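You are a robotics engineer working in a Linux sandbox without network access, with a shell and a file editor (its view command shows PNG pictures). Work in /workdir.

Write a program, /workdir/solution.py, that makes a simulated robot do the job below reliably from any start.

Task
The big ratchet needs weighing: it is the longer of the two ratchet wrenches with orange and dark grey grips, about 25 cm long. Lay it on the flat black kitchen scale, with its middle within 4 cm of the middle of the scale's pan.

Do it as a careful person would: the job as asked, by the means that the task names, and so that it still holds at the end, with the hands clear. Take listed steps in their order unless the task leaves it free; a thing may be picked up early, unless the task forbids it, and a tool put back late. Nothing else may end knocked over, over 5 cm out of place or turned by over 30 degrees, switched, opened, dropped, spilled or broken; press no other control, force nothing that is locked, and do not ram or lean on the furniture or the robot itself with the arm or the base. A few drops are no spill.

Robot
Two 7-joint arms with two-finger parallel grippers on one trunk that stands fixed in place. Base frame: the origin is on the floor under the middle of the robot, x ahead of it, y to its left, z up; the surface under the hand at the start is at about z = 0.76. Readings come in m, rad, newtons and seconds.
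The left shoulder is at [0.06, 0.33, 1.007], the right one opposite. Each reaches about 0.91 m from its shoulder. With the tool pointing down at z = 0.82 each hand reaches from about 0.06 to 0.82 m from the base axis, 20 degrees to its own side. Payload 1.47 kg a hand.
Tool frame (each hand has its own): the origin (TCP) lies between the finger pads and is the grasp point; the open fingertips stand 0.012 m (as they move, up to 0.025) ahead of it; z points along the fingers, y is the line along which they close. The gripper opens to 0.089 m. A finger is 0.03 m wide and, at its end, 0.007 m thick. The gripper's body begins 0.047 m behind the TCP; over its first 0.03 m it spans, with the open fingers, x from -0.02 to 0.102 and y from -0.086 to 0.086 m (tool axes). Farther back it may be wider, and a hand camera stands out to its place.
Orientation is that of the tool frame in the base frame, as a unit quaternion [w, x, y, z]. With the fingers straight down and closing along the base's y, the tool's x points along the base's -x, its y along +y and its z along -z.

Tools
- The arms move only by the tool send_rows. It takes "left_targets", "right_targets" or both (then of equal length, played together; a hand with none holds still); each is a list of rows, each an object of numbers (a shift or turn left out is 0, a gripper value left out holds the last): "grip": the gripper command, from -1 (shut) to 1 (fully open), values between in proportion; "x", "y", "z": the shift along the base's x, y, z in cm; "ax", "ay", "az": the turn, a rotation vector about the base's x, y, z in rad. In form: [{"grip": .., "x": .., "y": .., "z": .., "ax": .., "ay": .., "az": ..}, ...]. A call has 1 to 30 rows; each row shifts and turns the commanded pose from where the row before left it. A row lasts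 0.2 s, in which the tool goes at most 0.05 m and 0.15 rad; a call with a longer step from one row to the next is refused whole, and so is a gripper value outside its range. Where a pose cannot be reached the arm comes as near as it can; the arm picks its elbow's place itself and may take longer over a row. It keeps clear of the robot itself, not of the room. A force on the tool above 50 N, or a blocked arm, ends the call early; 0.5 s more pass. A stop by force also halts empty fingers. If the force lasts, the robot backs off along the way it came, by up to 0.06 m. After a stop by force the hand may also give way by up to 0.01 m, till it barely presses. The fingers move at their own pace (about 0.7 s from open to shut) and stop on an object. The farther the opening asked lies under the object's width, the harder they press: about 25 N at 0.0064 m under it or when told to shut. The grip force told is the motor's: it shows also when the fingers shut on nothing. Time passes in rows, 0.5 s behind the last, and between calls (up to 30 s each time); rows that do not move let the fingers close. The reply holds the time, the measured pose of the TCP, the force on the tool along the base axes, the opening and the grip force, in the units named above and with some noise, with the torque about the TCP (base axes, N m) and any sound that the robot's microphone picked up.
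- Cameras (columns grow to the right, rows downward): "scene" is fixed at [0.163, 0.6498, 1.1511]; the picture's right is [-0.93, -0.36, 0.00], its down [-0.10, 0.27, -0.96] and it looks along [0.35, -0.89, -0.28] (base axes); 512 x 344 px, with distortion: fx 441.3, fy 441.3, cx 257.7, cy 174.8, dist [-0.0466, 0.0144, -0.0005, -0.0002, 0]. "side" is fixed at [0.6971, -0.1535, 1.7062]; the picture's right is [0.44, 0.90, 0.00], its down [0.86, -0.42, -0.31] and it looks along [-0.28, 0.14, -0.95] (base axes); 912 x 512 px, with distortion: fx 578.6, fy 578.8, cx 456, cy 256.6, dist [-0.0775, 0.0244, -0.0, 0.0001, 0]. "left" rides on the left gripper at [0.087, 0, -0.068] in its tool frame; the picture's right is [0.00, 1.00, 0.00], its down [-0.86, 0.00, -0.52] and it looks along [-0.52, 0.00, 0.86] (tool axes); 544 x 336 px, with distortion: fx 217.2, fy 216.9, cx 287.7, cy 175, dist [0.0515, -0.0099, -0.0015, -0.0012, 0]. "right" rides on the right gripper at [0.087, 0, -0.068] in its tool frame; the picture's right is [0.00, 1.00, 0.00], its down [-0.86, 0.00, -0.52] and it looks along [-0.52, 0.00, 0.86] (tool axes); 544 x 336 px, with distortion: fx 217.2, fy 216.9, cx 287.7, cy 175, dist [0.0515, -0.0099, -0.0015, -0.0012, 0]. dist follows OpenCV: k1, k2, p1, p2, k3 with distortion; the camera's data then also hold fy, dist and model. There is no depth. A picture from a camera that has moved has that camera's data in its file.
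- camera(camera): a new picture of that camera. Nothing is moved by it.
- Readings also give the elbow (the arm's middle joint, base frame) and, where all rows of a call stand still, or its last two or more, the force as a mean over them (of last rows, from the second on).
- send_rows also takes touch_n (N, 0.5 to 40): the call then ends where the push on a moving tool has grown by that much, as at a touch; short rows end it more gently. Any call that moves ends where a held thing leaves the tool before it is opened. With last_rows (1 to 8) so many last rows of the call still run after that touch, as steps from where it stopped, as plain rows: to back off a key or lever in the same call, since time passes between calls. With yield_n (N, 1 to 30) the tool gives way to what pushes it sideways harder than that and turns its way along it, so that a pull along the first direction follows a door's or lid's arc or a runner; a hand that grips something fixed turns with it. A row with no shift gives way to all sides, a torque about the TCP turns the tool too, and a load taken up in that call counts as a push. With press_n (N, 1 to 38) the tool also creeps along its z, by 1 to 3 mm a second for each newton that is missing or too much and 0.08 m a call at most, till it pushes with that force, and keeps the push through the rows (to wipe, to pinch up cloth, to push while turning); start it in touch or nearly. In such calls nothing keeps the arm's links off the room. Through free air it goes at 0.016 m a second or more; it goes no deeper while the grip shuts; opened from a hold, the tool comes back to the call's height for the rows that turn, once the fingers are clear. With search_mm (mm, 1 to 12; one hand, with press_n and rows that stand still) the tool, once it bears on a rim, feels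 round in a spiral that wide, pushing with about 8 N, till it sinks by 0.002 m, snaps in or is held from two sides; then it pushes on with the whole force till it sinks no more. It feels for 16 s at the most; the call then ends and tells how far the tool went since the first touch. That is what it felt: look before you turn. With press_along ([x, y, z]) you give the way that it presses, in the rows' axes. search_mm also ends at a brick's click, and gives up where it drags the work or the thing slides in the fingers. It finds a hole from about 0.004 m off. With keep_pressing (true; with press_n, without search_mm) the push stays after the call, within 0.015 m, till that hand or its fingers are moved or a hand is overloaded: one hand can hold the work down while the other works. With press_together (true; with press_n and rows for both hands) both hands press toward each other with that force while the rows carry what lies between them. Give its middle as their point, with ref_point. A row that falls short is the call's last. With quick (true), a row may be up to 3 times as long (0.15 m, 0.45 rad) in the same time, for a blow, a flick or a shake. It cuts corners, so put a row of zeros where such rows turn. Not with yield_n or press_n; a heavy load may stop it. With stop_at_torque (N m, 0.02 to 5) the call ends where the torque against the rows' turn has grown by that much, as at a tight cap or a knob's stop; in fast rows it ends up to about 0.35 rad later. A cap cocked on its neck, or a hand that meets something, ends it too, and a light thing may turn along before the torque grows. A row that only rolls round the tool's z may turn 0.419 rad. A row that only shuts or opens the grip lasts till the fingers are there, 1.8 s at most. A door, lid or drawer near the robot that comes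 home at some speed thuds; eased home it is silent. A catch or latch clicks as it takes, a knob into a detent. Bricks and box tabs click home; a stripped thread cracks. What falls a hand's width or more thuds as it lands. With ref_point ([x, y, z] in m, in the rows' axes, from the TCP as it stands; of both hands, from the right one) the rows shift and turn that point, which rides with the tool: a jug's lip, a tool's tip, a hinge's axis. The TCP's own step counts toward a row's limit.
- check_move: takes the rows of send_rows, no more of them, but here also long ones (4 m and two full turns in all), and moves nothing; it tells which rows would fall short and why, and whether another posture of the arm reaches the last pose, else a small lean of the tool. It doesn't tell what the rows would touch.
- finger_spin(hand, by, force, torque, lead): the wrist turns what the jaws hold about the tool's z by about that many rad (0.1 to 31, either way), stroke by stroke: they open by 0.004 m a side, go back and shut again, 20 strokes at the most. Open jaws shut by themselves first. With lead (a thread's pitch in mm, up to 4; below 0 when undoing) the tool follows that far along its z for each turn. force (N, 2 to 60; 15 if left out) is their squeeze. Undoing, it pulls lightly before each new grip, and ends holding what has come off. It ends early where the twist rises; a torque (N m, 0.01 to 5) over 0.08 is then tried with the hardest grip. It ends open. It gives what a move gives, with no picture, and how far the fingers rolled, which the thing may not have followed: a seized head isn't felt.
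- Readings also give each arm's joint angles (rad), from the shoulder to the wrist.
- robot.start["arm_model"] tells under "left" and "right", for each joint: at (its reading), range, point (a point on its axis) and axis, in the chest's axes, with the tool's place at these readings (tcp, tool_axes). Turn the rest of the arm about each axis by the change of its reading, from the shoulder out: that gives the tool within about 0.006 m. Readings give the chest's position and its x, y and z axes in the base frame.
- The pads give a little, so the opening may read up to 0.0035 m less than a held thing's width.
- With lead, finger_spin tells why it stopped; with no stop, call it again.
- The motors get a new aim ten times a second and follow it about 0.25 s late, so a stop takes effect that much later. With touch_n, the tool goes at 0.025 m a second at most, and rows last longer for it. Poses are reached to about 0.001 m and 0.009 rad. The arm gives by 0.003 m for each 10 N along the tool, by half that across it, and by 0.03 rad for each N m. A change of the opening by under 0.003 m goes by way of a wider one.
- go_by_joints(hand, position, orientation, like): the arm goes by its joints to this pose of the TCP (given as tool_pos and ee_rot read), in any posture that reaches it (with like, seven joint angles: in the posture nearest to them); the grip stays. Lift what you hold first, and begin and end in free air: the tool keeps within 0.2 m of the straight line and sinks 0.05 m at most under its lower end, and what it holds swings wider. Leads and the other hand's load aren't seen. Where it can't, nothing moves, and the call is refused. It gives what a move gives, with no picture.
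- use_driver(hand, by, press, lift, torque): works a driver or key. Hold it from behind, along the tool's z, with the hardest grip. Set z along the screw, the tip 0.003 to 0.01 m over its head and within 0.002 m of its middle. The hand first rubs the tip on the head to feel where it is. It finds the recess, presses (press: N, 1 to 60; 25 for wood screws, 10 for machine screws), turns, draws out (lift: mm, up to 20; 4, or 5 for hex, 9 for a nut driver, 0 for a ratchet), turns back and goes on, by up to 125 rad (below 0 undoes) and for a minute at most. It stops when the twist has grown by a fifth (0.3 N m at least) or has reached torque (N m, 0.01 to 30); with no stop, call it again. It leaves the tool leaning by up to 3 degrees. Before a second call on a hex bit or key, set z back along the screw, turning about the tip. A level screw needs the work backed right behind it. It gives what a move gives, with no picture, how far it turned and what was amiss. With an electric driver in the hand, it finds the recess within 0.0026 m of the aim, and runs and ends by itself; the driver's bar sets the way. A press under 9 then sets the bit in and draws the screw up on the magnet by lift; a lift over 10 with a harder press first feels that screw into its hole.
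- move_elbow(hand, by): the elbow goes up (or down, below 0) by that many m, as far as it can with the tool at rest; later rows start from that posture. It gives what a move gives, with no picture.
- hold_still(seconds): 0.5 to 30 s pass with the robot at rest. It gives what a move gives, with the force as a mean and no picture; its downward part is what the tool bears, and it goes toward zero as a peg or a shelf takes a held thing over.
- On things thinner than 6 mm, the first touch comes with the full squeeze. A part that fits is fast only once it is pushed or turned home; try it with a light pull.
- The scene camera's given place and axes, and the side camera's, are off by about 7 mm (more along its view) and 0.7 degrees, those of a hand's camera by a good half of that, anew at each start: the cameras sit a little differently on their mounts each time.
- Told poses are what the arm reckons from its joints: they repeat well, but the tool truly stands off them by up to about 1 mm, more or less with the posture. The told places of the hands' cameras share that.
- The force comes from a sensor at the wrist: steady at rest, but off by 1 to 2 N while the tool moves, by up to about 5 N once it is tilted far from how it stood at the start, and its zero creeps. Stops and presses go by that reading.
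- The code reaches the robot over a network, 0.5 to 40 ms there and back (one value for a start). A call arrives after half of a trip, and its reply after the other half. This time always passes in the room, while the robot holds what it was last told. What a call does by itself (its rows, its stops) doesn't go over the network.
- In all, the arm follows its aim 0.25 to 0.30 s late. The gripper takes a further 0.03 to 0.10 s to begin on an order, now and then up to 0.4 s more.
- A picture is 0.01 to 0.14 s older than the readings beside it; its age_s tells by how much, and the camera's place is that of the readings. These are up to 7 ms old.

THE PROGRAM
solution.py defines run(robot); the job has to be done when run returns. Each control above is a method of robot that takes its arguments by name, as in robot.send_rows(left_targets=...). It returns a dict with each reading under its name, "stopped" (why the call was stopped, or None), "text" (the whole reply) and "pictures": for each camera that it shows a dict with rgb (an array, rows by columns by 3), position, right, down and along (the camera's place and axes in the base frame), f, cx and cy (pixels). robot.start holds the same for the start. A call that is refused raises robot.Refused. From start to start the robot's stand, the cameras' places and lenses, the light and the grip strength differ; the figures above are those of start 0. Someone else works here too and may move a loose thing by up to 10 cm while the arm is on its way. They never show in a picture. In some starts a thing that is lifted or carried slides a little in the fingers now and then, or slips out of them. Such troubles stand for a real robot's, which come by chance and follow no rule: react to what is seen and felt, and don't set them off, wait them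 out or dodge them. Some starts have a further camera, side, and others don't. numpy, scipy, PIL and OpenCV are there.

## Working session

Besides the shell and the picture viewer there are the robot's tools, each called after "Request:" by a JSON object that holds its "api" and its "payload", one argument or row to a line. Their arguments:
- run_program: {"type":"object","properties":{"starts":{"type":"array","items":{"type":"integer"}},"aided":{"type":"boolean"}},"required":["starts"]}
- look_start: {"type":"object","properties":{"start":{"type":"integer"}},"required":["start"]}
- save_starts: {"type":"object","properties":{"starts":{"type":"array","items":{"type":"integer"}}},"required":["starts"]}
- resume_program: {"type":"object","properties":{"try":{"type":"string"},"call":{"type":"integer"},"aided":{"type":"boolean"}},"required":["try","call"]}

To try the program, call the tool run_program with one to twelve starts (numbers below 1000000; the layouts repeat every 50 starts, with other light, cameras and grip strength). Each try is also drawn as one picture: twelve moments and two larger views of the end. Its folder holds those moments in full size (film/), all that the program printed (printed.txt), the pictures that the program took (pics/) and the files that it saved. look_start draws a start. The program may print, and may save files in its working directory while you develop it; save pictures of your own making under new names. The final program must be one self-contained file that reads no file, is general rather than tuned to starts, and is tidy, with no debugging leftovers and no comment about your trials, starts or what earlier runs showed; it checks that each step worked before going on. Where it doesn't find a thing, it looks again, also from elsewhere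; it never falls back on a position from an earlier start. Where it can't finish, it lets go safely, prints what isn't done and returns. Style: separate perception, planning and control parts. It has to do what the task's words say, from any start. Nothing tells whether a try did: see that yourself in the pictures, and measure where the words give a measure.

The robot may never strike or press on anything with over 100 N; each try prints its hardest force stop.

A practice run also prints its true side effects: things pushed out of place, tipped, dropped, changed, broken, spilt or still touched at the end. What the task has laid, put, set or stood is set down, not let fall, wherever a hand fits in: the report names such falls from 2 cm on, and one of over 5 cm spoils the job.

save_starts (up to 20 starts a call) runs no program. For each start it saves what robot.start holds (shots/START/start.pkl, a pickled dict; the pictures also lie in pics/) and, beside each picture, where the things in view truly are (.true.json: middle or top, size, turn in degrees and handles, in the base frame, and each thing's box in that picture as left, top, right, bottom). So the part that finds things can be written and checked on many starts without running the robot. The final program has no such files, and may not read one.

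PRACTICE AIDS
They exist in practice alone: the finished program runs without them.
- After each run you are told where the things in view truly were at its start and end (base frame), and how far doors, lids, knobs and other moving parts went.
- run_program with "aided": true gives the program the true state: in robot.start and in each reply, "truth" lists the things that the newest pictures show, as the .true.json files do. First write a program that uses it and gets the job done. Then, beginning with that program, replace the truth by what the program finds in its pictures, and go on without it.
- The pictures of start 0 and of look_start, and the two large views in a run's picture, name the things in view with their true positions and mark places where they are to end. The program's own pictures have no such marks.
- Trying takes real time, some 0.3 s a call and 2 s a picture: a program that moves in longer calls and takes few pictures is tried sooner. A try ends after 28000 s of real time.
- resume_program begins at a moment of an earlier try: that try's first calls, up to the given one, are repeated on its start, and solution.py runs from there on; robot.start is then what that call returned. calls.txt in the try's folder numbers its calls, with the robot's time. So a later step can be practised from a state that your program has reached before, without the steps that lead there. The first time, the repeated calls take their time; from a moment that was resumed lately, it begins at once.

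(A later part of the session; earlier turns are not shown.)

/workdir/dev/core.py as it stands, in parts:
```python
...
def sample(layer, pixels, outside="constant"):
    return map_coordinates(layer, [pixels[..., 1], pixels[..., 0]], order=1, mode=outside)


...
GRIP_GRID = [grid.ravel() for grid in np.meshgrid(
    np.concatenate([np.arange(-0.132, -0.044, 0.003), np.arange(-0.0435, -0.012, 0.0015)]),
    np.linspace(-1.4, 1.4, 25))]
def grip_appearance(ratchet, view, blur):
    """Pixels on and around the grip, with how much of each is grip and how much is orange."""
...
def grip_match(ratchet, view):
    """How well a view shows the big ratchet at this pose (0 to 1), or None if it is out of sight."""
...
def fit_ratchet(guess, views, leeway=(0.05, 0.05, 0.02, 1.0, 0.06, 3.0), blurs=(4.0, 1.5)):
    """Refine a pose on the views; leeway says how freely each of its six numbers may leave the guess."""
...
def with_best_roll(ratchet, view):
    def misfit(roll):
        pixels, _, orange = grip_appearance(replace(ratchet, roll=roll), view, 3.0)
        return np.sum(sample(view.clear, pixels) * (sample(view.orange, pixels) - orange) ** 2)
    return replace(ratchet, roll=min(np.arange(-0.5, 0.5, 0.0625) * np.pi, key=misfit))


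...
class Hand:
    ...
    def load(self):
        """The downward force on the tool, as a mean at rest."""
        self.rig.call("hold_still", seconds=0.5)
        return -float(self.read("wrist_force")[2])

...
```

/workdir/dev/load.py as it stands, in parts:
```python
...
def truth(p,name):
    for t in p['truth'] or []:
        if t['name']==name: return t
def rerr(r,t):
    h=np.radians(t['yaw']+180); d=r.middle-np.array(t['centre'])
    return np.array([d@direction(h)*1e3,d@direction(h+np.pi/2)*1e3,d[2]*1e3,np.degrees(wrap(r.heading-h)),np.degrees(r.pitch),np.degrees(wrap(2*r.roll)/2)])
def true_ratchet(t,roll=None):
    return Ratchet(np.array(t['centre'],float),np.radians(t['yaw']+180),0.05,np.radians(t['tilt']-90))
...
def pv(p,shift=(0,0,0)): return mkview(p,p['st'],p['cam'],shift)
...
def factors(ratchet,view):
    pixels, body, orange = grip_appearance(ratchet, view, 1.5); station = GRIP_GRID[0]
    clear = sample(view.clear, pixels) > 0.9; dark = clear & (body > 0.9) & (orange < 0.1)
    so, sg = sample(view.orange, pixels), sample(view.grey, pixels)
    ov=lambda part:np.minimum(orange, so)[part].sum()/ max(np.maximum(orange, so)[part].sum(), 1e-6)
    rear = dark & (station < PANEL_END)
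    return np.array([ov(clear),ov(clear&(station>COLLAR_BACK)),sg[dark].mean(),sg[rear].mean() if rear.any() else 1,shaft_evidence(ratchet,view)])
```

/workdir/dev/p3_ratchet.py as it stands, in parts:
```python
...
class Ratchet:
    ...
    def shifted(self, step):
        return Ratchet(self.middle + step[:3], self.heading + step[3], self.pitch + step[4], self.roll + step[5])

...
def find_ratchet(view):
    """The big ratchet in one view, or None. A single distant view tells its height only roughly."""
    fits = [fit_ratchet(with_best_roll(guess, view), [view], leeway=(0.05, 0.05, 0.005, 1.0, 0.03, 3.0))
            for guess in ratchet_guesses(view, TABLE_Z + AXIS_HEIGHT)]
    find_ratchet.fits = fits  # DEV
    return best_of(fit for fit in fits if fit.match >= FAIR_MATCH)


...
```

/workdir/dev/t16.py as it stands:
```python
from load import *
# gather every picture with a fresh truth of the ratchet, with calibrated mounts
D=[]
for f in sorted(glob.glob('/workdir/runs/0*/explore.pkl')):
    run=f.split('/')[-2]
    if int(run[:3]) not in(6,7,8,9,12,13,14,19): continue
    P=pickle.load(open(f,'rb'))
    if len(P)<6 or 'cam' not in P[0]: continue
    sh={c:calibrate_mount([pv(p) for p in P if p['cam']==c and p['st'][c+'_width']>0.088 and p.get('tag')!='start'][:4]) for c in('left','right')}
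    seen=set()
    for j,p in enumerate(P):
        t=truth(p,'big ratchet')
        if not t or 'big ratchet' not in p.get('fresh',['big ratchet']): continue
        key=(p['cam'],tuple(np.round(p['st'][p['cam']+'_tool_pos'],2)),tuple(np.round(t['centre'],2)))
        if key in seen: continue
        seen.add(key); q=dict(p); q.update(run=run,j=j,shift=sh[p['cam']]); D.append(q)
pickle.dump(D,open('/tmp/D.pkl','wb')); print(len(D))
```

Request:
{"api": "run_program", "payload": {
  "starts": [33,265,24,30,221],
  "aided": true
}}

```text
start 33: the program ran to its end; ended at 413 s after 244 calls; force stops 0; side effects: none; picture: runs/020_start33/film.png
truly, at the start (base frame, m): big ratchet middle [0.663, 0.156, 0.778], turned 177.0 degrees; kitchen scale pan top [0.388, -0.06, 0.778], turned -90.0 degrees; kitchen scale middle [0.37, -0.06, 0.769], turned -90.0 degrees; bit case catch middle [0.606, -0.105, 0.785], turned to -0.0 degrees (shut 0.0, open 25.0); kitchen scale tare button middle [0.284, -0.115, 0.779], slid to -0.0 (shut 0.0, open 0.002); spinner handle middle [0.585, 0.256, 0.772], turned 100.0 degrees; bit case lid middle [0.632, -0.048, 0.772], turned to 180.0 degrees (shut 0.0, open 180.0); long spline bit middle [0.568, 0.078, 0.774], turned -102.0 degrees; long spline bit middle [0.583, 0.075, 0.774], turned -102.0 degrees; long hex bit middle [0.598, 0.073, 0.774], turned -102.0 degrees; long hex bit middle [0.614, 0.069, 0.774], turned -102.0 degrees; worn sealing ring middle [0.592, 0.322, 0.769], turned -90.0 degrees; reducer cover middle [0.596, 0.321, 0.766], turned -90.0 degrees; small ratchet middle [0.649, 0.204, 0.771], turned -164.0 degrees; long star bit middle [0.651, 0.061, 0.774], turned -102.0 degrees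; short hex bit middle [0.681, 0.031, 0.774], turned -102.0 degrees
truly, at the end (base frame, m): big ratchet middle [0.372, -0.049, 0.796], turned 141.0 degrees; kitchen scale pan top [0.388, -0.06, 0.778], turned -90.0 degrees; long spline bit middle [0.568, 0.078, 0.774], turned -102.0 degrees; long spline bit middle [0.583, 0.075, 0.774], turned -102.0 degrees; spinner handle middle [0.585, 0.256, 0.772], turned 100.0 degrees; long hex bit middle [0.598, 0.073, 0.774], turned -102.0 degrees; long hex bit middle [0.614, 0.069, 0.774], turned -102.0 degrees; small ratchet middle [0.651, 0.21, 0.772], turned -174.0 degrees; long star bit middle [0.651, 0.061, 0.774], turned -102.0 degrees; large socket middle [0.436, -0.138, 0.793], turned 141.0 degrees; long star bit middle [0.668, 0.058, 0.774], turned -102.0 degrees; bit case middle [0.657, 0.066, 0.77], turned -102.0 degrees; short hex bit middle [0.694, 0.075, 0.774], turned -102.0 degrees; small socket middle [0.667, 0.269, 0.766], turned 100.0 degrees; star bit socket middle [0.713, 0.194, 0.769], turned -174.0 degrees; blender box lid middle [0.865, 0.122, 1.051], turned to -0.0 degrees (shut 0.0, open 150.0)
truly, parts that move: bit case catch turns from 0 (shut) to 25 (open) degrees: -0 at the start, -0 to -0 on the way, -0 at the end; kitchen scale tare button slides from 0 (shut) to 2 (open) mm: -0 at the start, -0 to -0 on the way, -0 at the end; bit case lid turns from 0 (shut) to 180 (open) degrees: 180 at the start, 180 to 180 on the way, 180 at the end; big ratchet reverse lever turns from -25 (shut) to 25 (open) degrees: 25 at the start, 25 to 25 on the way, 25 at the end; big ratchet release button slides from 0 (shut) to 3 (open) mm: -0 at the start, -0 to -0 on the way, -0 at the end; small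 ratchet reverse lever turns from -25 (shut) to 25 (open) degrees: 25 at the start, 25 to 25 on the way, 25 at the end; small ratchet release button slides from 0 (shut) to 3 (open) mm: -0 at the start, -0 to -0 on the way, -0 at the end; big ratchet drive turns from 0 (shut) to 360 (open) degrees: -0 at the start, -0 to -0 on the way, -0 at the end
mode sight:2:move_ratchet((-0.075,0.012),0.0)
Setback: the ratchet is not between the fingers.
Setback: the ratchet is not between the fingers.
Setback: the ratchet is not between the fingers.
Done: the big ratchet lies on the scale, 1.9 cm from the middle of the pan.
moved small ratchet [2. 6. 1.] -10.0
moved star bit socket [ 1. -5.  0.] -10.0

start 265: the program ran to its end; ended at 151 s after 97 calls; force stops 0; side effects: none; picture: runs/020_start265/film.png
truly, at the start (base frame, m): big ratchet middle [0.663, 0.056, 0.778], turned 177.0 degrees; kitchen scale pan top [0.388, -0.16, 0.778], turned -90.0 degrees; spinner handle middle [0.585, 0.156, 0.772], turned 100.0 degrees; kitchen scale middle [0.37, -0.16, 0.769], turned -90.0 degrees; kitchen scale tare button middle [0.284, -0.215, 0.779], slid to -0.0 (shut 0.0, open 0.002); worn sealing ring middle [0.592, 0.222, 0.769], turned -90.0 degrees; long spline bit middle [0.568, -0.022, 0.774], turned -102.0 degrees; reducer cover middle [0.596, 0.221, 0.766], turned -90.0 degrees; bit case catch middle [0.606, -0.205, 0.785], turned to -0.0 degrees (shut 0.0, open 25.0); long spline bit middle [0.583, -0.025, 0.774], turned -102.0 degrees; small ratchet middle [0.649, 0.104, 0.771], turned -164.0 degrees; long hex bit middle [0.598, -0.027, 0.774], turned -102.0 degrees; long hex bit middle [0.614, -0.031, 0.774], turned -102.0 degrees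; small socket middle [0.667, 0.169, 0.766], turned 100.0 degrees; bit case lid middle [0.632, -0.148, 0.772], turned to 180.0 degrees (shut 0.0, open 180.0); reducer body middle [0.597, 0.312, 0.783], turned -90.0 degrees
truly, at the end (base frame, m): big ratchet middle [0.373, -0.148, 0.796], turned 139.0 degrees; kitchen scale pan top [0.388, -0.16, 0.778], turned -90.0 degrees; spinner handle middle [0.585, 0.156, 0.772], turned 100.0 degrees; worn sealing ring middle [0.592, 0.222, 0.769], turned -90.0 degrees; reducer cover middle [0.596, 0.221, 0.766], turned -90.0 degrees; small ratchet middle [0.65, 0.105, 0.772], turned -167.0 degrees; small socket middle [0.667, 0.169, 0.766], turned 100.0 degrees; large socket middle [0.433, -0.24, 0.793], turned 139.0 degrees; reducer body middle [0.597, 0.312, 0.783], turned -90.0 degrees; sheet of squared paper middle [0.652, 0.266, 0.76], its own corners [[0.549, 0.431, 0.76], [0.549, 0.101, 0.76], [0.755, 0.101, 0.76], [0.755, 0.431, 0.76]], 100% lying open; valve housing middle [0.707, 0.265, 0.793], turned -90.0 degrees; long spline bit middle [0.568, -0.022, 0.774], turned -102.0 degrees; star bit socket middle [0.713, 0.097, 0.769], turned -167.0 degrees; long spline bit middle [0.583, -0.025, 0.774], turned -102.0 degrees; long hex bit middle [0.598, -0.028, 0.774], turned -102.0 degrees; big ratchet reverse lever middle [0.442, -0.192, 0.8], turned to 25.0 degrees (shut -25.0, open 25.0)
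truly, parts that move: kitchen scale tare button slides from 0 (shut) to 2 (open) mm: -0 at the start, -0 to -0 on the way, -0 at the end; bit case catch turns from 0 (shut) to 25 (open) degrees: -0 at the start, -0 to -0 on the way, -0 at the end; bit case lid turns from 0 (shut) to 180 (open) degrees: 180 at the start, 180 to 180 on the way, 180 at the end; big ratchet reverse lever turns from -25 (shut) to 25 (open) degrees: 25 at the start, 25 to 25 on the way, 25 at the end; big ratchet release button slides from 0 (shut) to 3 (open) mm: -0 at the start, -0 to -0 on the way, -0 at the end; small ratchet reverse lever turns from -25 (shut) to 25 (open) degrees: 25 at the start, 25 to 25 on the way, 25 at the end; small ratchet release button slides from 0 (shut) to 3 (open) mm: -0 at the start, -0 to -0 on the way, -0 at the end; small ratchet drive turns from 0 (shut) to 360 (open) degrees: 0 at the start, 0 to 0 on the way, 0 at the end
mode carry:1:drop(kw,0.33)
Setback: the left hand was stopped (injected slip).
Done: the big ratchet lies on the scale, 1.8 cm from the middle of the pan.
moved small ratchet [1. 1. 1.] -3.0
moved star bit socket [ 1. -2.  0.] -3.0

start 24: the program ran to its end; ended at 152 s after 102 calls; force stops 0; side effects: none; picture: runs/020_start24/film.png
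truly, at the start (base frame, m): big ratchet middle [0.663, 0.056, 0.778], turned 177.0 degrees; kitchen scale pan top [0.388, -0.16, 0.778], turned -90.0 degrees; spinner handle middle [0.585, 0.156, 0.772], turned 100.0 degrees; worn sealing ring middle [0.592, 0.222, 0.769], turned -90.0 degrees; reducer cover middle [0.596, 0.221, 0.766], turned -90.0 degrees; bit case catch middle [0.606, -0.205, 0.785], turned to -0.0 degrees (shut 0.0, open 25.0); reducer body middle [0.597, 0.312, 0.783], turned -90.0 degrees; small ratchet middle [0.649, 0.104, 0.771], turned -164.0 degrees; small socket middle [0.667, 0.169, 0.766], turned 100.0 degrees; kitchen scale middle [0.37, -0.16, 0.769], turned -90.0 degrees; sheet of squared paper middle [0.652, 0.266, 0.76], its own corners [[0.549, 0.431, 0.76], [0.549, 0.101, 0.76], [0.755, 0.101, 0.76], [0.755, 0.431, 0.76]], 100% lying open; small ratchet reverse lever middle [0.689, 0.124, 0.774], turned to 25.0 degrees (shut -25.0, open 25.0); small ratchet release button middle [0.704, 0.127, 0.775], slid to -0.0 (shut 0.0, open 0.003); valve housing middle [0.707, 0.265, 0.793], turned -90.0 degrees; bit case lid middle [0.632, -0.148, 0.772], turned to 180.0 degrees (shut 0.0, open 180.0); kitchen scale tare button middle [0.284, -0.215, 0.779], slid to -0.0 (shut 0.0, open 0.002)
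truly, at the end (base frame, m): big ratchet middle [0.369, -0.148, 0.796], turned 139.0 degrees; kitchen scale pan top [0.388, -0.16, 0.778], turned -90.0 degrees; big ratchet reverse lever middle [0.439, -0.191, 0.8], turned to 25.0 degrees (shut -25.0, open 25.0); kitchen scale tare button middle [0.284, -0.215, 0.779], slid to -0.0 (shut 0.0, open 0.002); big ratchet drive middle [0.439, -0.229, 0.796], turned to -0.0 degrees (shut 0.0, open 360.0); large socket middle [0.431, -0.239, 0.793], turned 139.0 degrees; big ratchet release button middle [0.456, -0.208, 0.801], slid to -0.0 (shut 0.0, open 0.003); kitchen scale middle [0.37, -0.16, 0.769], turned -90.0 degrees; spinner handle middle [0.585, 0.156, 0.772], turned 100.0 degrees; worn sealing ring middle [0.592, 0.222, 0.769], turned -90.0 degrees; reducer cover middle [0.596, 0.221, 0.766], turned -90.0 degrees; small ratchet middle [0.649, 0.104, 0.771], turned -164.0 degrees; small socket middle [0.667, 0.169, 0.766], turned 100.0 degrees; small ratchet reverse lever middle [0.689, 0.124, 0.774], turned to 25.0 degrees (shut -25.0, open 25.0); small ratchet release button middle [0.704, 0.127, 0.775], slid to -0.0 (shut 0.0, open 0.003); reducer body middle [0.597, 0.312, 0.783], turned -90.0 degrees
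truly, parts that move: bit case catch turns from 0 (shut) to 25 (open) degrees: -0 at the start, -0 to -0 on the way, -0 at the end; small ratchet reverse lever turns from -25 (shut) to 25 (open) degrees: 25 at the start, 25 to 25 on the way, 25 at the end; small ratchet release button slides from 0 (shut) to 3 (open) mm: -0 at the start, -0 to -0 on the way, -0 at the end; bit case lid turns from 0 (shut) to 180 (open) degrees: 180 at the start, 180 to 180 on the way, 180 at the end; kitchen scale tare button slides from 0 (shut) to 2 (open) mm: -0 at the start, -0 to -0 on the way, -0 at the end; pressure screw turns from 0 (shut) to 720 (open) degrees: 0 at the start, 0 to 0 on the way, 0 at the end; big ratchet reverse lever turns from -25 (shut) to 25 (open) degrees: 25 at the start, 25 to 25 on the way, 25 at the end; small ratchet drive turns from 0 (shut) to 360 (open) degrees: 0 at the start, 0 to 0 on the way, 0 at the end
mode set_down:1:nudge((0.0,-0.07))
Setback: the ratchet does not lie well on the scale.
Done: the big ratchet lies on the scale, 2.0 cm from the middle of the pan.

start 30: the program ran to its end; ended at 90 s after 59 calls; force stops 0; side effects: none; picture: runs/020_start30/film.png
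truly, at the start (base frame, m): big ratchet middle [0.663, 0.106, 0.778], turned 177.0 degrees; kitchen scale pan top [0.388, -0.11, 0.778], turned -90.0 degrees; kitchen scale middle [0.37, -0.11, 0.769], turned -90.0 degrees; kitchen scale tare button middle [0.284, -0.165, 0.779], slid to -0.0 (shut 0.0, open 0.002); bit case catch middle [0.606, -0.155, 0.785], turned to -0.0 degrees (shut 0.0, open 25.0); bit case lid middle [0.632, -0.098, 0.772], turned to 180.0 degrees (shut 0.0, open 180.0); long spline bit middle [0.568, 0.028, 0.774], turned -102.0 degrees; long spline bit middle [0.583, 0.025, 0.774], turned -102.0 degrees; spinner handle middle [0.585, 0.206, 0.772], turned 100.0 degrees; long hex bit middle [0.598, 0.023, 0.774], turned -102.0 degrees; long hex bit middle [0.614, 0.019, 0.774], turned -102.0 degrees; long star bit middle [0.651, 0.011, 0.774], turned -102.0 degrees; worn sealing ring middle [0.592, 0.272, 0.769], turned -90.0 degrees; reducer cover middle [0.596, 0.271, 0.766], turned -90.0 degrees; short hex bit middle [0.681, -0.019, 0.774], turned -102.0 degrees; long star bit middle [0.668, 0.008, 0.774], turned -102.0 degrees
truly, at the end (base frame, m): big ratchet middle [0.371, -0.093, 0.796], turned 143.0 degrees; kitchen scale pan top [0.388, -0.11, 0.778], turned -90.0 degrees; spinner handle middle [0.585, 0.206, 0.772], turned 100.0 degrees; small ratchet middle [0.649, 0.154, 0.771], turned -164.0 degrees; long spline bit middle [0.568, 0.028, 0.774], turned -102.0 degrees; worn sealing ring middle [0.592, 0.272, 0.769], turned -90.0 degrees; long spline bit middle [0.583, 0.025, 0.774], turned -102.0 degrees; reducer cover middle [0.596, 0.271, 0.766], turned -90.0 degrees; long hex bit middle [0.598, 0.023, 0.774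], turned -102.0 degrees; small socket middle [0.667, 0.219, 0.766], turned 100.0 degrees; large socket middle [0.438, -0.18, 0.793], turned 143.0 degrees; long hex bit middle [0.614, 0.019, 0.774], turned -102.0 degrees; star bit socket middle [0.712, 0.149, 0.769], turned -164.0 degrees; long star bit middle [0.651, 0.011, 0.774], turned -102.0 degrees; big ratchet release button middle [0.462, -0.148, 0.801], slid to -0.0 (shut 0.0, open 0.003); long star bit middle [0.668, 0.008, 0.774], turned -102.0 degrees
truly, parts that move: kitchen scale tare button slides from 0 (shut) to 2 (open) mm: -0 at the start, -0 to -0 on the way, -0 at the end; bit case catch turns from 0 (shut) to 25 (open) degrees: -0 at the start, -0 to -0 on the way, -0 at the end; bit case lid turns from 0 (shut) to 180 (open) degrees: 180 at the start, 180 to 180 on the way, 180 at the end; big ratchet reverse lever turns from -25 (shut) to 25 (open) degrees: 25 at the start, 25 to 25 on the way, 25 at the end; big ratchet release button slides from 0 (shut) to 3 (open) mm: -0 at the start, -0 to -0 on the way, -0 at the end; small ratchet reverse lever turns from -25 (shut) to 25 (open) degrees: 25 at the start, 25 to 25 on the way, 25 at the end; small ratchet release button slides from 0 (shut) to 3 (open) mm: -0 at the start, -0 to -0 on the way, -0 at the end; small ratchet drive turns from 0 (shut) to 360 (open) degrees: 0 at the start, 0 to 0 on the way, 0 at the end
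mode carry:2:drop(kw,0.8)
Setback: the left hand was stopped (injected slip).
Done: the big ratchet lies on the scale, 2.0 cm from the middle of the pan.

start 221: the program ran to its end; ended at 103 s after 58 calls; force stops 0; side effects: scale was pushed out of place; picture: runs/020_start221/film.png
truly, at the start (base frame, m): big ratchet middle [0.663, 0.056, 0.778], turned 177.0 degrees; kitchen scale pan top [0.388, -0.16, 0.778], turned -90.0 degrees; spinner handle middle [0.585, 0.156, 0.772], turned 100.0 degrees; long spline bit middle [0.568, -0.022, 0.774], turned -102.0 degrees; long spline bit middle [0.583, -0.025, 0.774], turned -102.0 degrees; long hex bit middle [0.598, -0.027, 0.774], turned -102.0 degrees; worn sealing ring middle [0.592, 0.222, 0.769], turned -90.0 degrees; small ratchet middle [0.649, 0.104, 0.771], turned -164.0 degrees; reducer cover middle [0.596, 0.221, 0.766], turned -90.0 degrees; long hex bit middle [0.614, -0.031, 0.774], turned -102.0 degrees; kitchen scale middle [0.37, -0.16, 0.769], turned -90.0 degrees; small socket middle [0.667, 0.169, 0.766], turned 100.0 degrees; small ratchet reverse lever middle [0.689, 0.124, 0.774], turned to 25.0 degrees (shut -25.0, open 25.0); kitchen scale tare button middle [0.284, -0.215, 0.779], slid to -0.0 (shut 0.0, open 0.002); long star bit middle [0.651, -0.039, 0.774], turned -102.0 degrees; small ratchet release button middle [0.704, 0.127, 0.775], slid to -0.0 (shut 0.0, open 0.003)
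truly, at the end (base frame, m): big ratchet middle [0.37, -0.246, 0.796], turned 140.0 degrees; kitchen scale pan top [0.388, -0.253, 0.778], turned -90.0 degrees; spinner handle middle [0.585, 0.156, 0.772], turned 100.0 degrees; worn sealing ring middle [0.592, 0.222, 0.769], turned -90.0 degrees; reducer cover middle [0.596, 0.221, 0.766], turned -90.0 degrees; small ratchet middle [0.649, 0.104, 0.771], turned -164.0 degrees; small socket middle [0.667, 0.169, 0.766], turned 100.0 degrees; small ratchet reverse lever middle [0.689, 0.124, 0.774], turned to 25.0 degrees (shut -25.0, open 25.0); large socket middle [0.432, -0.336, 0.793], turned 140.0 degrees; loose bolt middle [0.53, -0.563, 0.768], turned -21.0 degrees; loose bolt middle [0.537, -0.537, 0.768], turned 68.0 degrees; small ratchet release button middle [0.704, 0.127, 0.775], slid to -0.0 (shut 0.0, open 0.003); reducer body middle [0.597, 0.312, 0.783], turned -90.0 degrees; sheet of squared paper middle [0.652, 0.266, 0.76], its own corners [[0.549, 0.431, 0.76], [0.549, 0.101, 0.76], [0.755, 0.101, 0.76], [0.755, 0.431, 0.76]], 100% lying open; big ratchet release button middle [0.457, -0.306, 0.801], slid to -0.0 (shut 0.0, open 0.003); valve housing middle [0.707, 0.265, 0.793], turned -90.0 degrees
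truly, parts that move: small ratchet reverse lever turns from -25 (shut) to 25 (open) degrees: 25 at the start, 25 to 25 on the way, 25 at the end; kitchen scale tare button slides from 0 (shut) to 2 (open) mm: -0 at the start, -0 to -0 on the way, -0 at the end; small ratchet release button slides from 0 (shut) to 3 (open) mm: -0 at the start, -0 to -0 on the way, -0 at the end; bit case catch turns from 0 (shut) to 25 (open) degrees: -0 at the start, -0 to -0 on the way, -0 at the end; bit case lid turns from 0 (shut) to 180 (open) degrees: 180 at the start, 180 to 180 on the way, 180 at the end; big ratchet reverse lever turns from -25 (shut) to 25 (open) degrees: 25 at the start, 25 to 25 on the way, 25 at the end; small ratchet drive turns from 0 (shut) to 360 (open) degrees: 0 at the start, 0 to 0 on the way, 0 at the end; big ratchet release button slides from 0 (shut) to 3 (open) mm: -0 at the start, -0 to -0 on the way, -0 at the end
mode pick_up:1:push_scale((0.0,-0.09))
Done: the big ratchet lies on the scale, 1.7 cm from the middle of the pan.
moved kitchen scale [  0. -93.   0.] 0.0
```

```bash
cd /workdir/dev; export OMP_NUM_THREADS=1 OPENBLAS_NUM_THREADS=1; grep -v "survey find_ratchet none" ../runs/020_start33/notes.txt | head -120
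```

```text
mode sight:2:move_ratchet((-0.075,0.012),0.0)
  9.0 #5 survey find_scale err x+0 y-3 h-0.9 m0.70
 15.4 #7 survey find_ratchet err s+1 l+0 z-2 h+1.0 p+2.9 m0.74
 15.4 survey done left  w0.0887 z0.9997 [-6.   0.4  1.1]
 19.8 share_roles done left  w0.0887 z0.9997 [-6.   0.4  1.1]
inject move_ratchet((-0.075,0.012),0.0)
 43.5 #9 sight find_ratchet err s+76 l-7 z-1 h+0.3 p+2.8 m0.87
 43.5 #9 sight find_ratchet err s+3 l+2 z-6 h+0.9 p+3.2 m0.83
 49.1 #10 sight find_ratchet err s+3 l+2 z-6 h+0.9 p+3.2 m0.83
 49.1 #10 sight find_ratchet none
 49.1 sight done left err s+2 l+1 z-3 h+1.6 p+1.9 m0.80 w0.0887 z0.8846 [-6.   0.4  1.5]
 55.0 #11 pick_up follow_ratchet err s+2 l+1 z-5 h+1.1 p+1.2 m0.87
 63.9 take_hold done left  w0.0333 z0.8477 [-6.   0.4  1.5]
 65.2 #12 pick_up follow_ratchet err s+2 l+1 z-6 h+1.2 p+0.4 m0.88
 74.3 take_hold done left  w0.0232 z0.8476 [-6.   0.4  1.5]
 75.6 #13 pick_up follow_ratchet err s+3 l+1 z-7 h+0.9 p+0.2 m0.75
 85.4 take_hold done left  w0.0232 z0.8473 [-6.   0.4  1.5]
 86.8 #14 pick_up follow_ratchet err s+2 l+1 z-6 h+1.5 p-0.2 m0.90
 96.5 take_hold done left  w0.0232 z0.8474 [-6.   0.4  1.5]
 98.3 #15 free_shaft follow_ratchet err s+2 l+1 z-4 h+1.0 p-0.1 m0.67
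105.4 #16 free_shaft follow_ratchet none
109.8 let_go_safely done left  w0.0883 z0.9595 [-6.   0.4  1.5]
120.7 #20 survey find_scale err x+0 y-4 h-1.9 m0.69
120.7 #20 survey find_ratchet err s-1 l-0 z-3 h+0.9 p+2.1 m0.67
127.1 #22 survey find_ratchet err s+1 l-1 z-3 h-0.3 p+2.8 m0.68
127.1 #22 survey find_ratchet err s+6 l+0 z-6 h-10.6 p+2.9 m0.57
143.6 #26 survey find_ratchet err s+2 l-0 z-5 h-0.6 p+3.2 m0.66
152.0 #28 survey find_ratchet err s-2 l-0 z-0 h+0.4 p+1.8 m0.55
152.0 #28 survey find_ratchet err s+10 l+6 z-8 h-8.2 p+2.5 m0.57
152.0 survey done left  w0.0883 z0.9604 [-6.   0.4  1.5]
156.4 share_roles done left  w0.0883 z0.9603 [-6.   0.4  1.5]
161.0 #30 sight find_ratchet err s+2 l+0 z-3 h+0.3 p+2.9 m0.89
161.0 #30 sight find_ratchet err s+2 l+1 z-5 h+0.4 p+1.6 m0.61
161.0 sight done left err s+2 l+0 z-4 h+0.2 p+1.4 m0.58 w0.0883 z0.8976 [-6.   0.4  1.5]
167.1 #31 pick_up follow_ratchet err s+2 l+1 z-6 h+1.0 p+1.1 m0.88
176.3 take_hold done left  w0.0333 z0.8483 [-6.   0.4  1.5]
177.6 #32 pick_up follow_ratchet err s+3 l+1 z-6 h+1.2 p+0.6 m0.88
187.3 take_hold done left  w0.0232 z0.8479 [-6.   0.4  1.5]
188.6 #33 pick_up follow_ratchet err s+3 l+1 z-7 h+1.1 p+0.4 m0.75
198.0 take_hold done left  w0.0232 z0.8471 [-6.   0.4  1.5]
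199.3 #34 pick_up follow_ratchet err s+2 l+1 z-7 h+1.4 p+0.3 m0.90
208.9 take_hold done left  w0.0232 z0.8476 [-6.   0.4  1.5]
210.6 #35 free_shaft follow_ratchet err s+2 l+1 z-4 h+0.9 p+0.2 m0.67
217.6 #36 free_shaft follow_ratchet none
222.0 let_go_safely done left  w0.0883 z0.9602 [-6.   0.4  1.5]
232.7 #40 survey find_scale err x+0 y-4 h-1.6 m0.69
232.7 #40 survey find_ratchet err s-1 l-0 z-4 h+0.8 p+2.0 m0.67
239.4 #42 survey find_ratchet err s+1 l-1 z-4 h-0.6 p+2.9 m0.66
239.4 #42 survey find_ratchet err s+6 l+2 z-7 h-10.8 p+3.0 m0.67
255.8 #46 survey find_ratchet err s+2 l-0 z-6 h-0.6 p+3.3 m0.63
263.8 #48 survey find_ratchet err s-3 l-2 z+1 h-0.5 p+1.7 m0.52
263.8 #48 survey find_ratchet err s+9 l+7 z-7 h-5.8 p+2.7 m0.56
263.8 survey done left  w0.0887 z0.9603 [-6.   0.4  1.5]
268.4 share_roles done left  w0.0887 z0.9603 [-6.   0.4  1.5]
272.8 #50 sight find_ratchet err s+2 l-0 z-3 h+0.3 p+3.0 m0.89
272.8 #50 sight find_ratchet err s+2 l+1 z-4 h+0.2 p+1.8 m0.60
272.8 sight done left err s+1 l+0 z-3 h+0.3 p+1.6 m0.55 w0.0887 z0.8968 [-6.   0.4  1.5]
278.9 #51 pick_up follow_ratchet err s+3 l+1 z-6 h+1.1 p+1.2 m0.86
288.3 take_hold done left  w0.0333 z0.8478 [-6.   0.4  1.5]
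289.6 #52 pick_up follow_ratchet err s+2 l+1 z-6 h+1.1 p+0.7 m0.89
299.2 take_hold done left  w0.0232 z0.8476 [-6.   0.4  1.5]
300.5 #53 pick_up follow_ratchet err s+4 l+1 z-9 h+1.0 p+0.7 m0.75
309.9 take_hold done left  w0.0232 z0.8480 [-6.   0.4  1.5]
311.3 #54 pick_up follow_ratchet err s+2 l+2 z-6 h+1.5 p+0.4 m0.91
321.1 take_hold done left  w0.0232 z0.8480 [-6.   0.4  1.5]
322.9 #55 free_shaft follow_ratchet err s+1 l+1 z-3 h+1.0 p+0.6 m0.69
330.1 #56 free_shaft follow_ratchet none
334.4 let_go_safely done left  w0.0883 z0.9599 [-6.   0.4  1.5]
343.6 #60 survey find_scale err x+0 y-4 h-1.8 m0.69
343.6 #60 survey find_ratchet err s-2 l-0 z-2 h+0.8 p+2.2 m0.70
343.6 survey done left  w0.0883 z1.0200 [-6.   0.4  1.5]
348.2 share_roles done left  w0.0883 z1.0200 [-6.   0.4  1.5]
353.4 #62 sight find_ratchet err s+2 l-0 z-3 h+0.4 p+3.0 m0.89
353.4 #62 sight find_ratchet err s+3 l+1 z-5 h+0.2 p+1.8 m0.61
353.4 sight done left err s+2 l-0 z-4 h+0.3 p+1.1 m0.56 w0.0883 z0.8988 [-6.   0.4  1.5]
359.4 #63 pick_up follow_ratchet err s+3 l+1 z-6 h+1.2 p+0.7 m0.87
368.9 take_hold done left  w0.0333 z0.8477 [-6.   0.4  1.5]
370.2 #64 pick_up follow_ratchet err s+3 l+1 z-7 h+1.3 p+0.3 m0.87
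377.2 #65 pick_up follow_ratchet err s+3 l+1 z-4 h+0.7 p+1.4 m0.82
378.6 take_hold done left  w0.0163 z0.7877 [-6.   0.4  1.5]
381.6 pick_up done left  w0.0163 z0.8327 [-6.   0.4  1.5]
384.3 #66 carry follow_ratchet err s+4 l+1 z-5 h+1.0 p+1.6 m0.86
384.3 #67 carry find_scale err x+1 y-3 h+1.3 m0.69
389.2 #68 carry follow_ratchet err s+1 l-0 z-2 h+0.8 p+1.2 m0.85
389.2 #69 carry find_scale err x+1 y-2 h-0.5 m0.67
389.2 carry done left  w0.0163 z0.8335 [-6.   0.4  1.5]
400.9 set_down done left  w0.0236 z0.8645 [-6.   0.4  1.5]
404.6 #71 sight find_ratchet err s+4 l-2 z-8 h-0.9 p+2.5 m0.79
404.6 #71 sight find_ratchet err s+10 l+2 z-17 h-2.5 p+3.0 m0.77
404.6 sight done left err s+1 l-0 z-2 h-0.6 p+1.8 m0.83 w0.0887 z0.9177 [-6.   0.4  1.5]
404.6 #72 sight find_scale err x+0 y-0 h+0.0 m0.67
```

```bash
cd /workdir/dev; export OMP_NUM_THREADS=1 OPENBLAS_NUM_THREADS=1
cat > t28.py <<'E'
from load import *
import core
P=pickle.load(open('/workdir/runs/020_start33/explore.pkl','rb')); sh=np.array([-6,.4,1.5])*1e-3
top=[];bot=[]
for j in(15,16,30):
    p=P[j]; v=pv(p,sh); t=truth(p,'big ratchet'); r=with_best_roll(true_ratchet(t),v)
    f=fit_ratchet(r,[v],leeway=(0.01,0.01,0.005,0.2,0.03,1.0),blurs=(8.,4.,1.5))
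    print(j,p['tag'],f.match,grip_match(r,v),rerr(f,t),factors(f,v))
    a=v.rgb[:,:,::-1].astype('u1'); b=(np.dstack([v.grey,v.grey*0,v.orange])*255*(0.4+0.6*v.clear[...,None])).astype('u1')
    pix,body,o=grip_appearance(f,v,1.5)
    for q,bb,oo in zip(pix,body,o):
        if bb>0.5: cv2.circle(b,tuple(q.round().astype(int)),0,(0,255,255) if oo>0.5 else (255,255,255),-1)
    top.append(a);bot.append(b)
cv2.imwrite('z.png',np.vstack([np.hstack(top),np.hstack(bot)]))
E
python t28.py
```

```text
15 free_shaft 0.6752429754276943 0.6395543304376796 [ 2.015  0.551 -2.876  0.799  2.239  9.133] [0.618 0.726 0.941 0.892 1.   ]
16 free_shaft 0.4556046614210623 0.4232758590682439 [ 0.855  0.762 -1.111  0.729  2.921  9.437] [0.575 0.684 0.944 0.885 0.429]
30 sight 0.6100733873050862 0.5552743861028039 [ 2.238  1.021 -4.545  0.407  1.582 13.425] [0.581 0.74  0.925 0.857 1.   ]
```

View /workdir/dev/z.png

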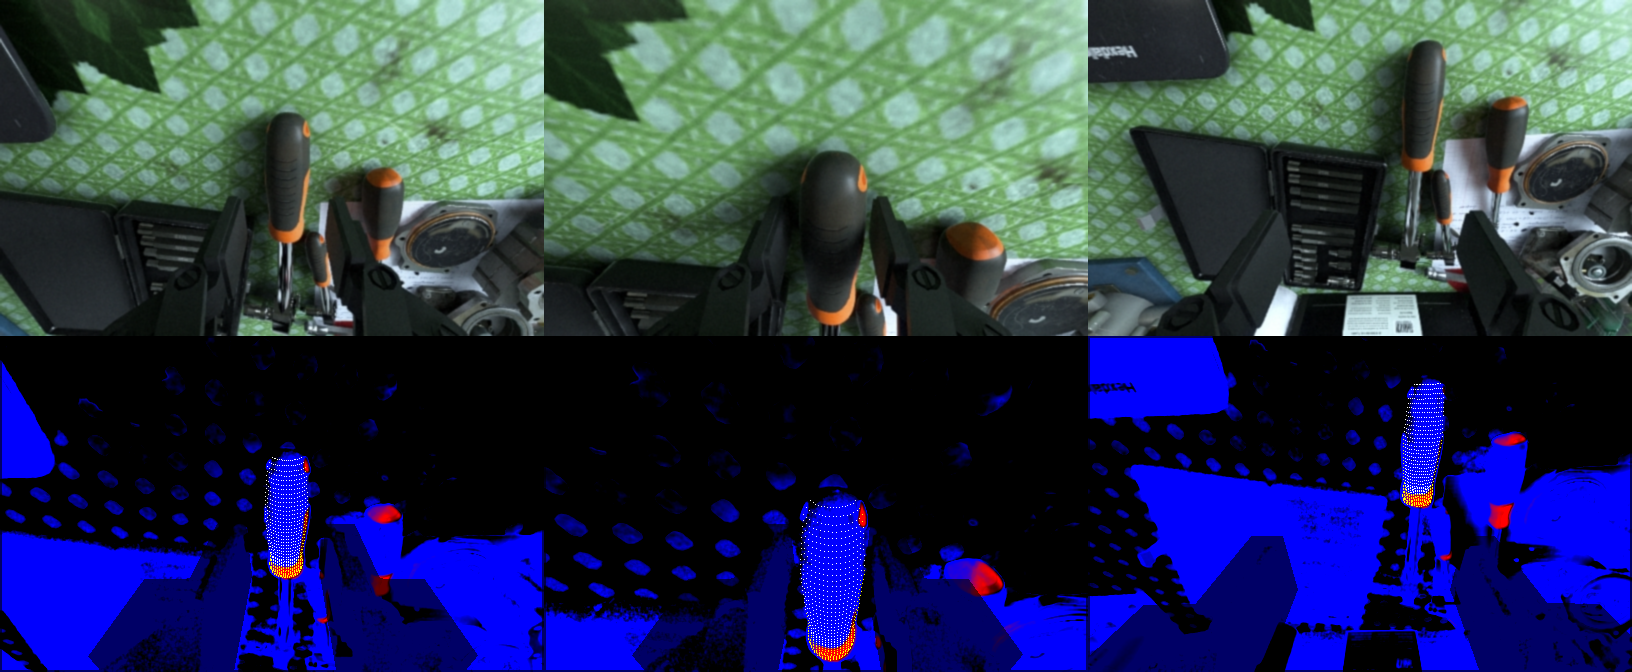

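```bash
cd /workdir/dev; export OMP_NUM_THREADS=1 OPENBLAS_NUM_THREADS=1
cat > t29.py <<'E'
from load import *
import core
P=pickle.load(open('/workdir/runs/020_start33/explore.pkl','rb')); sh=np.array([-6,.4,1.5])*1e-3
cols=[]
for j in(15,16,30,20,22,29):
    p=P[j] if P[j]['cam']=='left' else P[j-1]; v=pv(p,sh); t=truth(p,'big ratchet'); r=with_best_roll(true_ratchet(t),v)
    f=fit_ratchet(r,[v],leeway=(0.01,0.01,0.005,0.2,0.03,1.0),blurs=(8.,4.,1.5))
    pix,body,o=grip_appearance(f,v,1.5); n=len(set(GRIP_GRID[0]))
    G=lambda a:a.reshape(25,n).T
    rgb=np.dstack([G(sample(v.rgb[...,k],pix)) for k in(2,1,0)]); so=G(sample(v.orange,pix)); sg=G(sample(v.grey,pix))
    ims=[rgb,np.dstack([sg,0*so,so])*255,np.dstack([G(body-o),0*so,G(o)])*255]
    cols.append(np.vstack([cv2.resize(i.astype('u1'),(250,300),interpolation=cv2.INTER_NEAREST) for i in ims]))
    print(j,round(f.match,2),factors(f,v),'p90',np.percentile(v.rgb[...,:2].max(2),90).round())
cv2.imwrite('z.png',np.hstack(cols))
E
python t29.py
```

```text
15 0.68 [0.618 0.726 0.941 0.892 1.   ] p90 194.0
16 0.46 [0.575 0.684 0.944 0.885 0.429] p90 192.0
30 0.61 [0.581 0.74  0.925 0.857 1.   ] p90 194.0
20 0.67 [0.586 0.719 0.969 0.942 1.   ] p90 217.0
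22 0.68 [0.58  0.71  0.968 0.94  1.   ] p90 224.0
29 0.88 [0.832 0.884 0.978 0.962 1.   ] p90 210.0
```

View /workdir/dev/z.png

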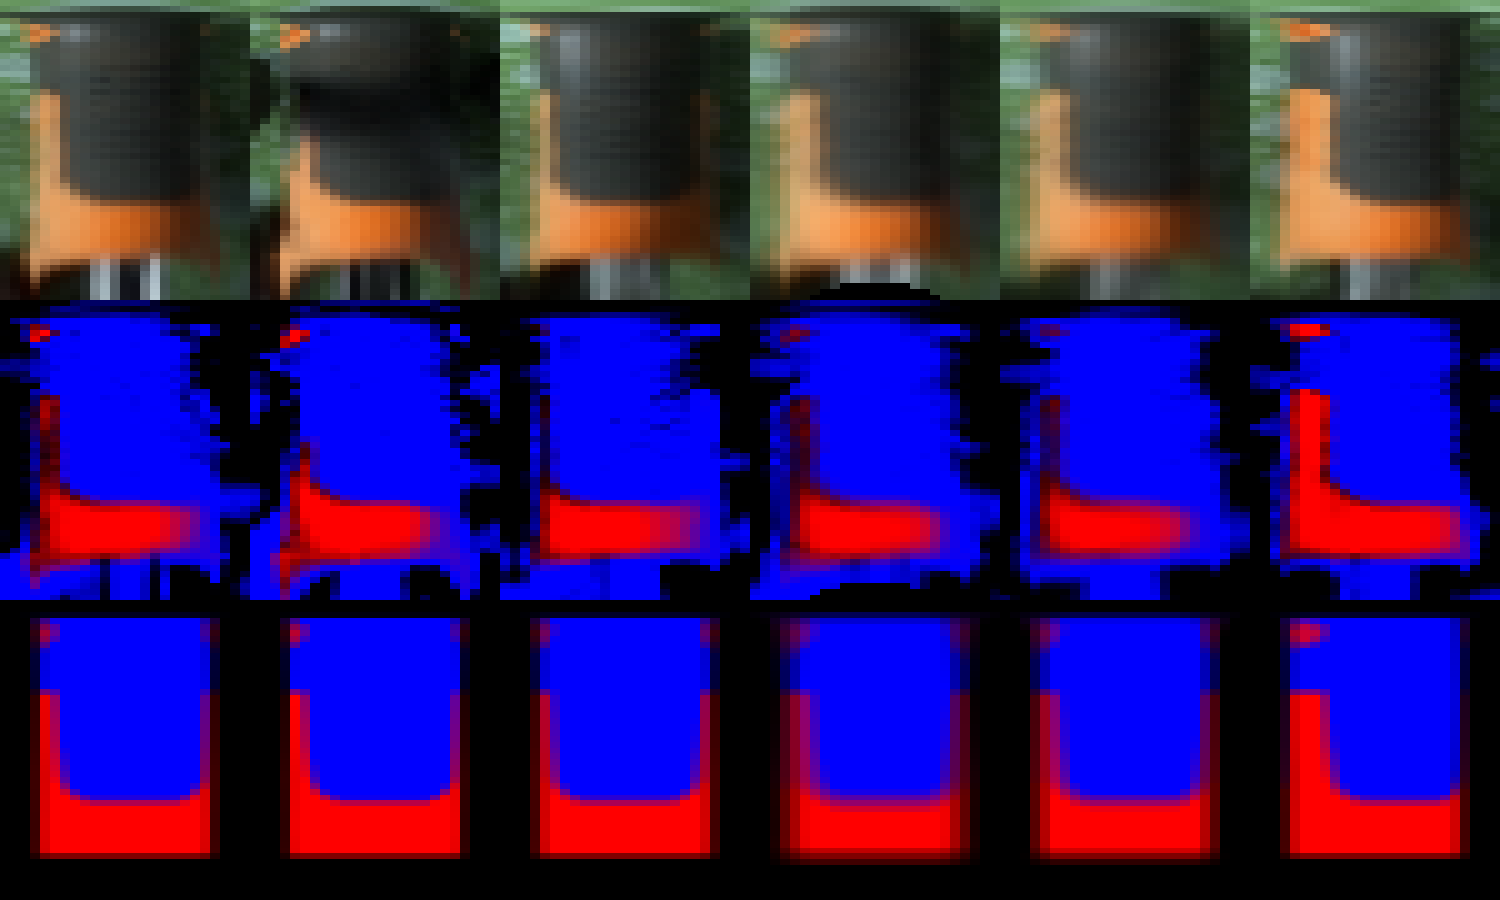

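```bash
cd /workdir/dev; export OMP_NUM_THREADS=1 OPENBLAS_NUM_THREADS=1
sed -i 's/in(6,7,8,9,12,13,14,19)/in(6,7,8,9,12,13,14,19,20)/' t16.py; python t16.py
cat > t30.py <<'E'
from load import *
D=pickle.load(open('/tmp/D.pkl','rb')); rng=np.random.default_rng(0)
C=[]
for i,p in enumerate(D):
    if int(p['run'][:3])<8 or p['tag'] in('start','end',''): continue
    v=pv(p,p['shift']); t=truth(p,'big ratchet'); r=with_best_roll(true_ratchet(t),v)
    def add(kind,f): C.append((i,kind,(f.middle,f.heading,f.pitch,f.roll),rerr(f,t)))
    if grip_match(r,v) is not None:
        add('true',fit_ratchet(r,[v],leeway=(0.01,0.01,0.005,0.2,0.03,1.0),blurs=(4.0,1.5)))
    if p['tag'] in('survey','sight') and (p['j']<=9 or rng.random()<0.3):
        find_ratchet(v)
        for f in find_ratchet.fits:
            if f.match>0.2: add('find',f)
    if p['tag'] in('pick_up','free_shaft') and p['cam']=='left':
        for k in range(3):
            a=rng.uniform(0,6.28); d=rng.uniform(0.015,0.07)
            add('follow',fit_ratchet(r.shifted(np.array([d*np.cos(a),d*np.sin(a),0,rng.normal()*0.15,0,0])),[v],leeway=(0.01,0.01,0.005,0.2,0.03,1.0),blurs=(8.0,4.0,1.5)))
pickle.dump(C,open('/tmp/C.pkl','wb')); print(len(C))
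E
time python t30.py
```

```text
1021
2817
real	9m7.439s
user	8m59.416s
sys	0m0.522s
```

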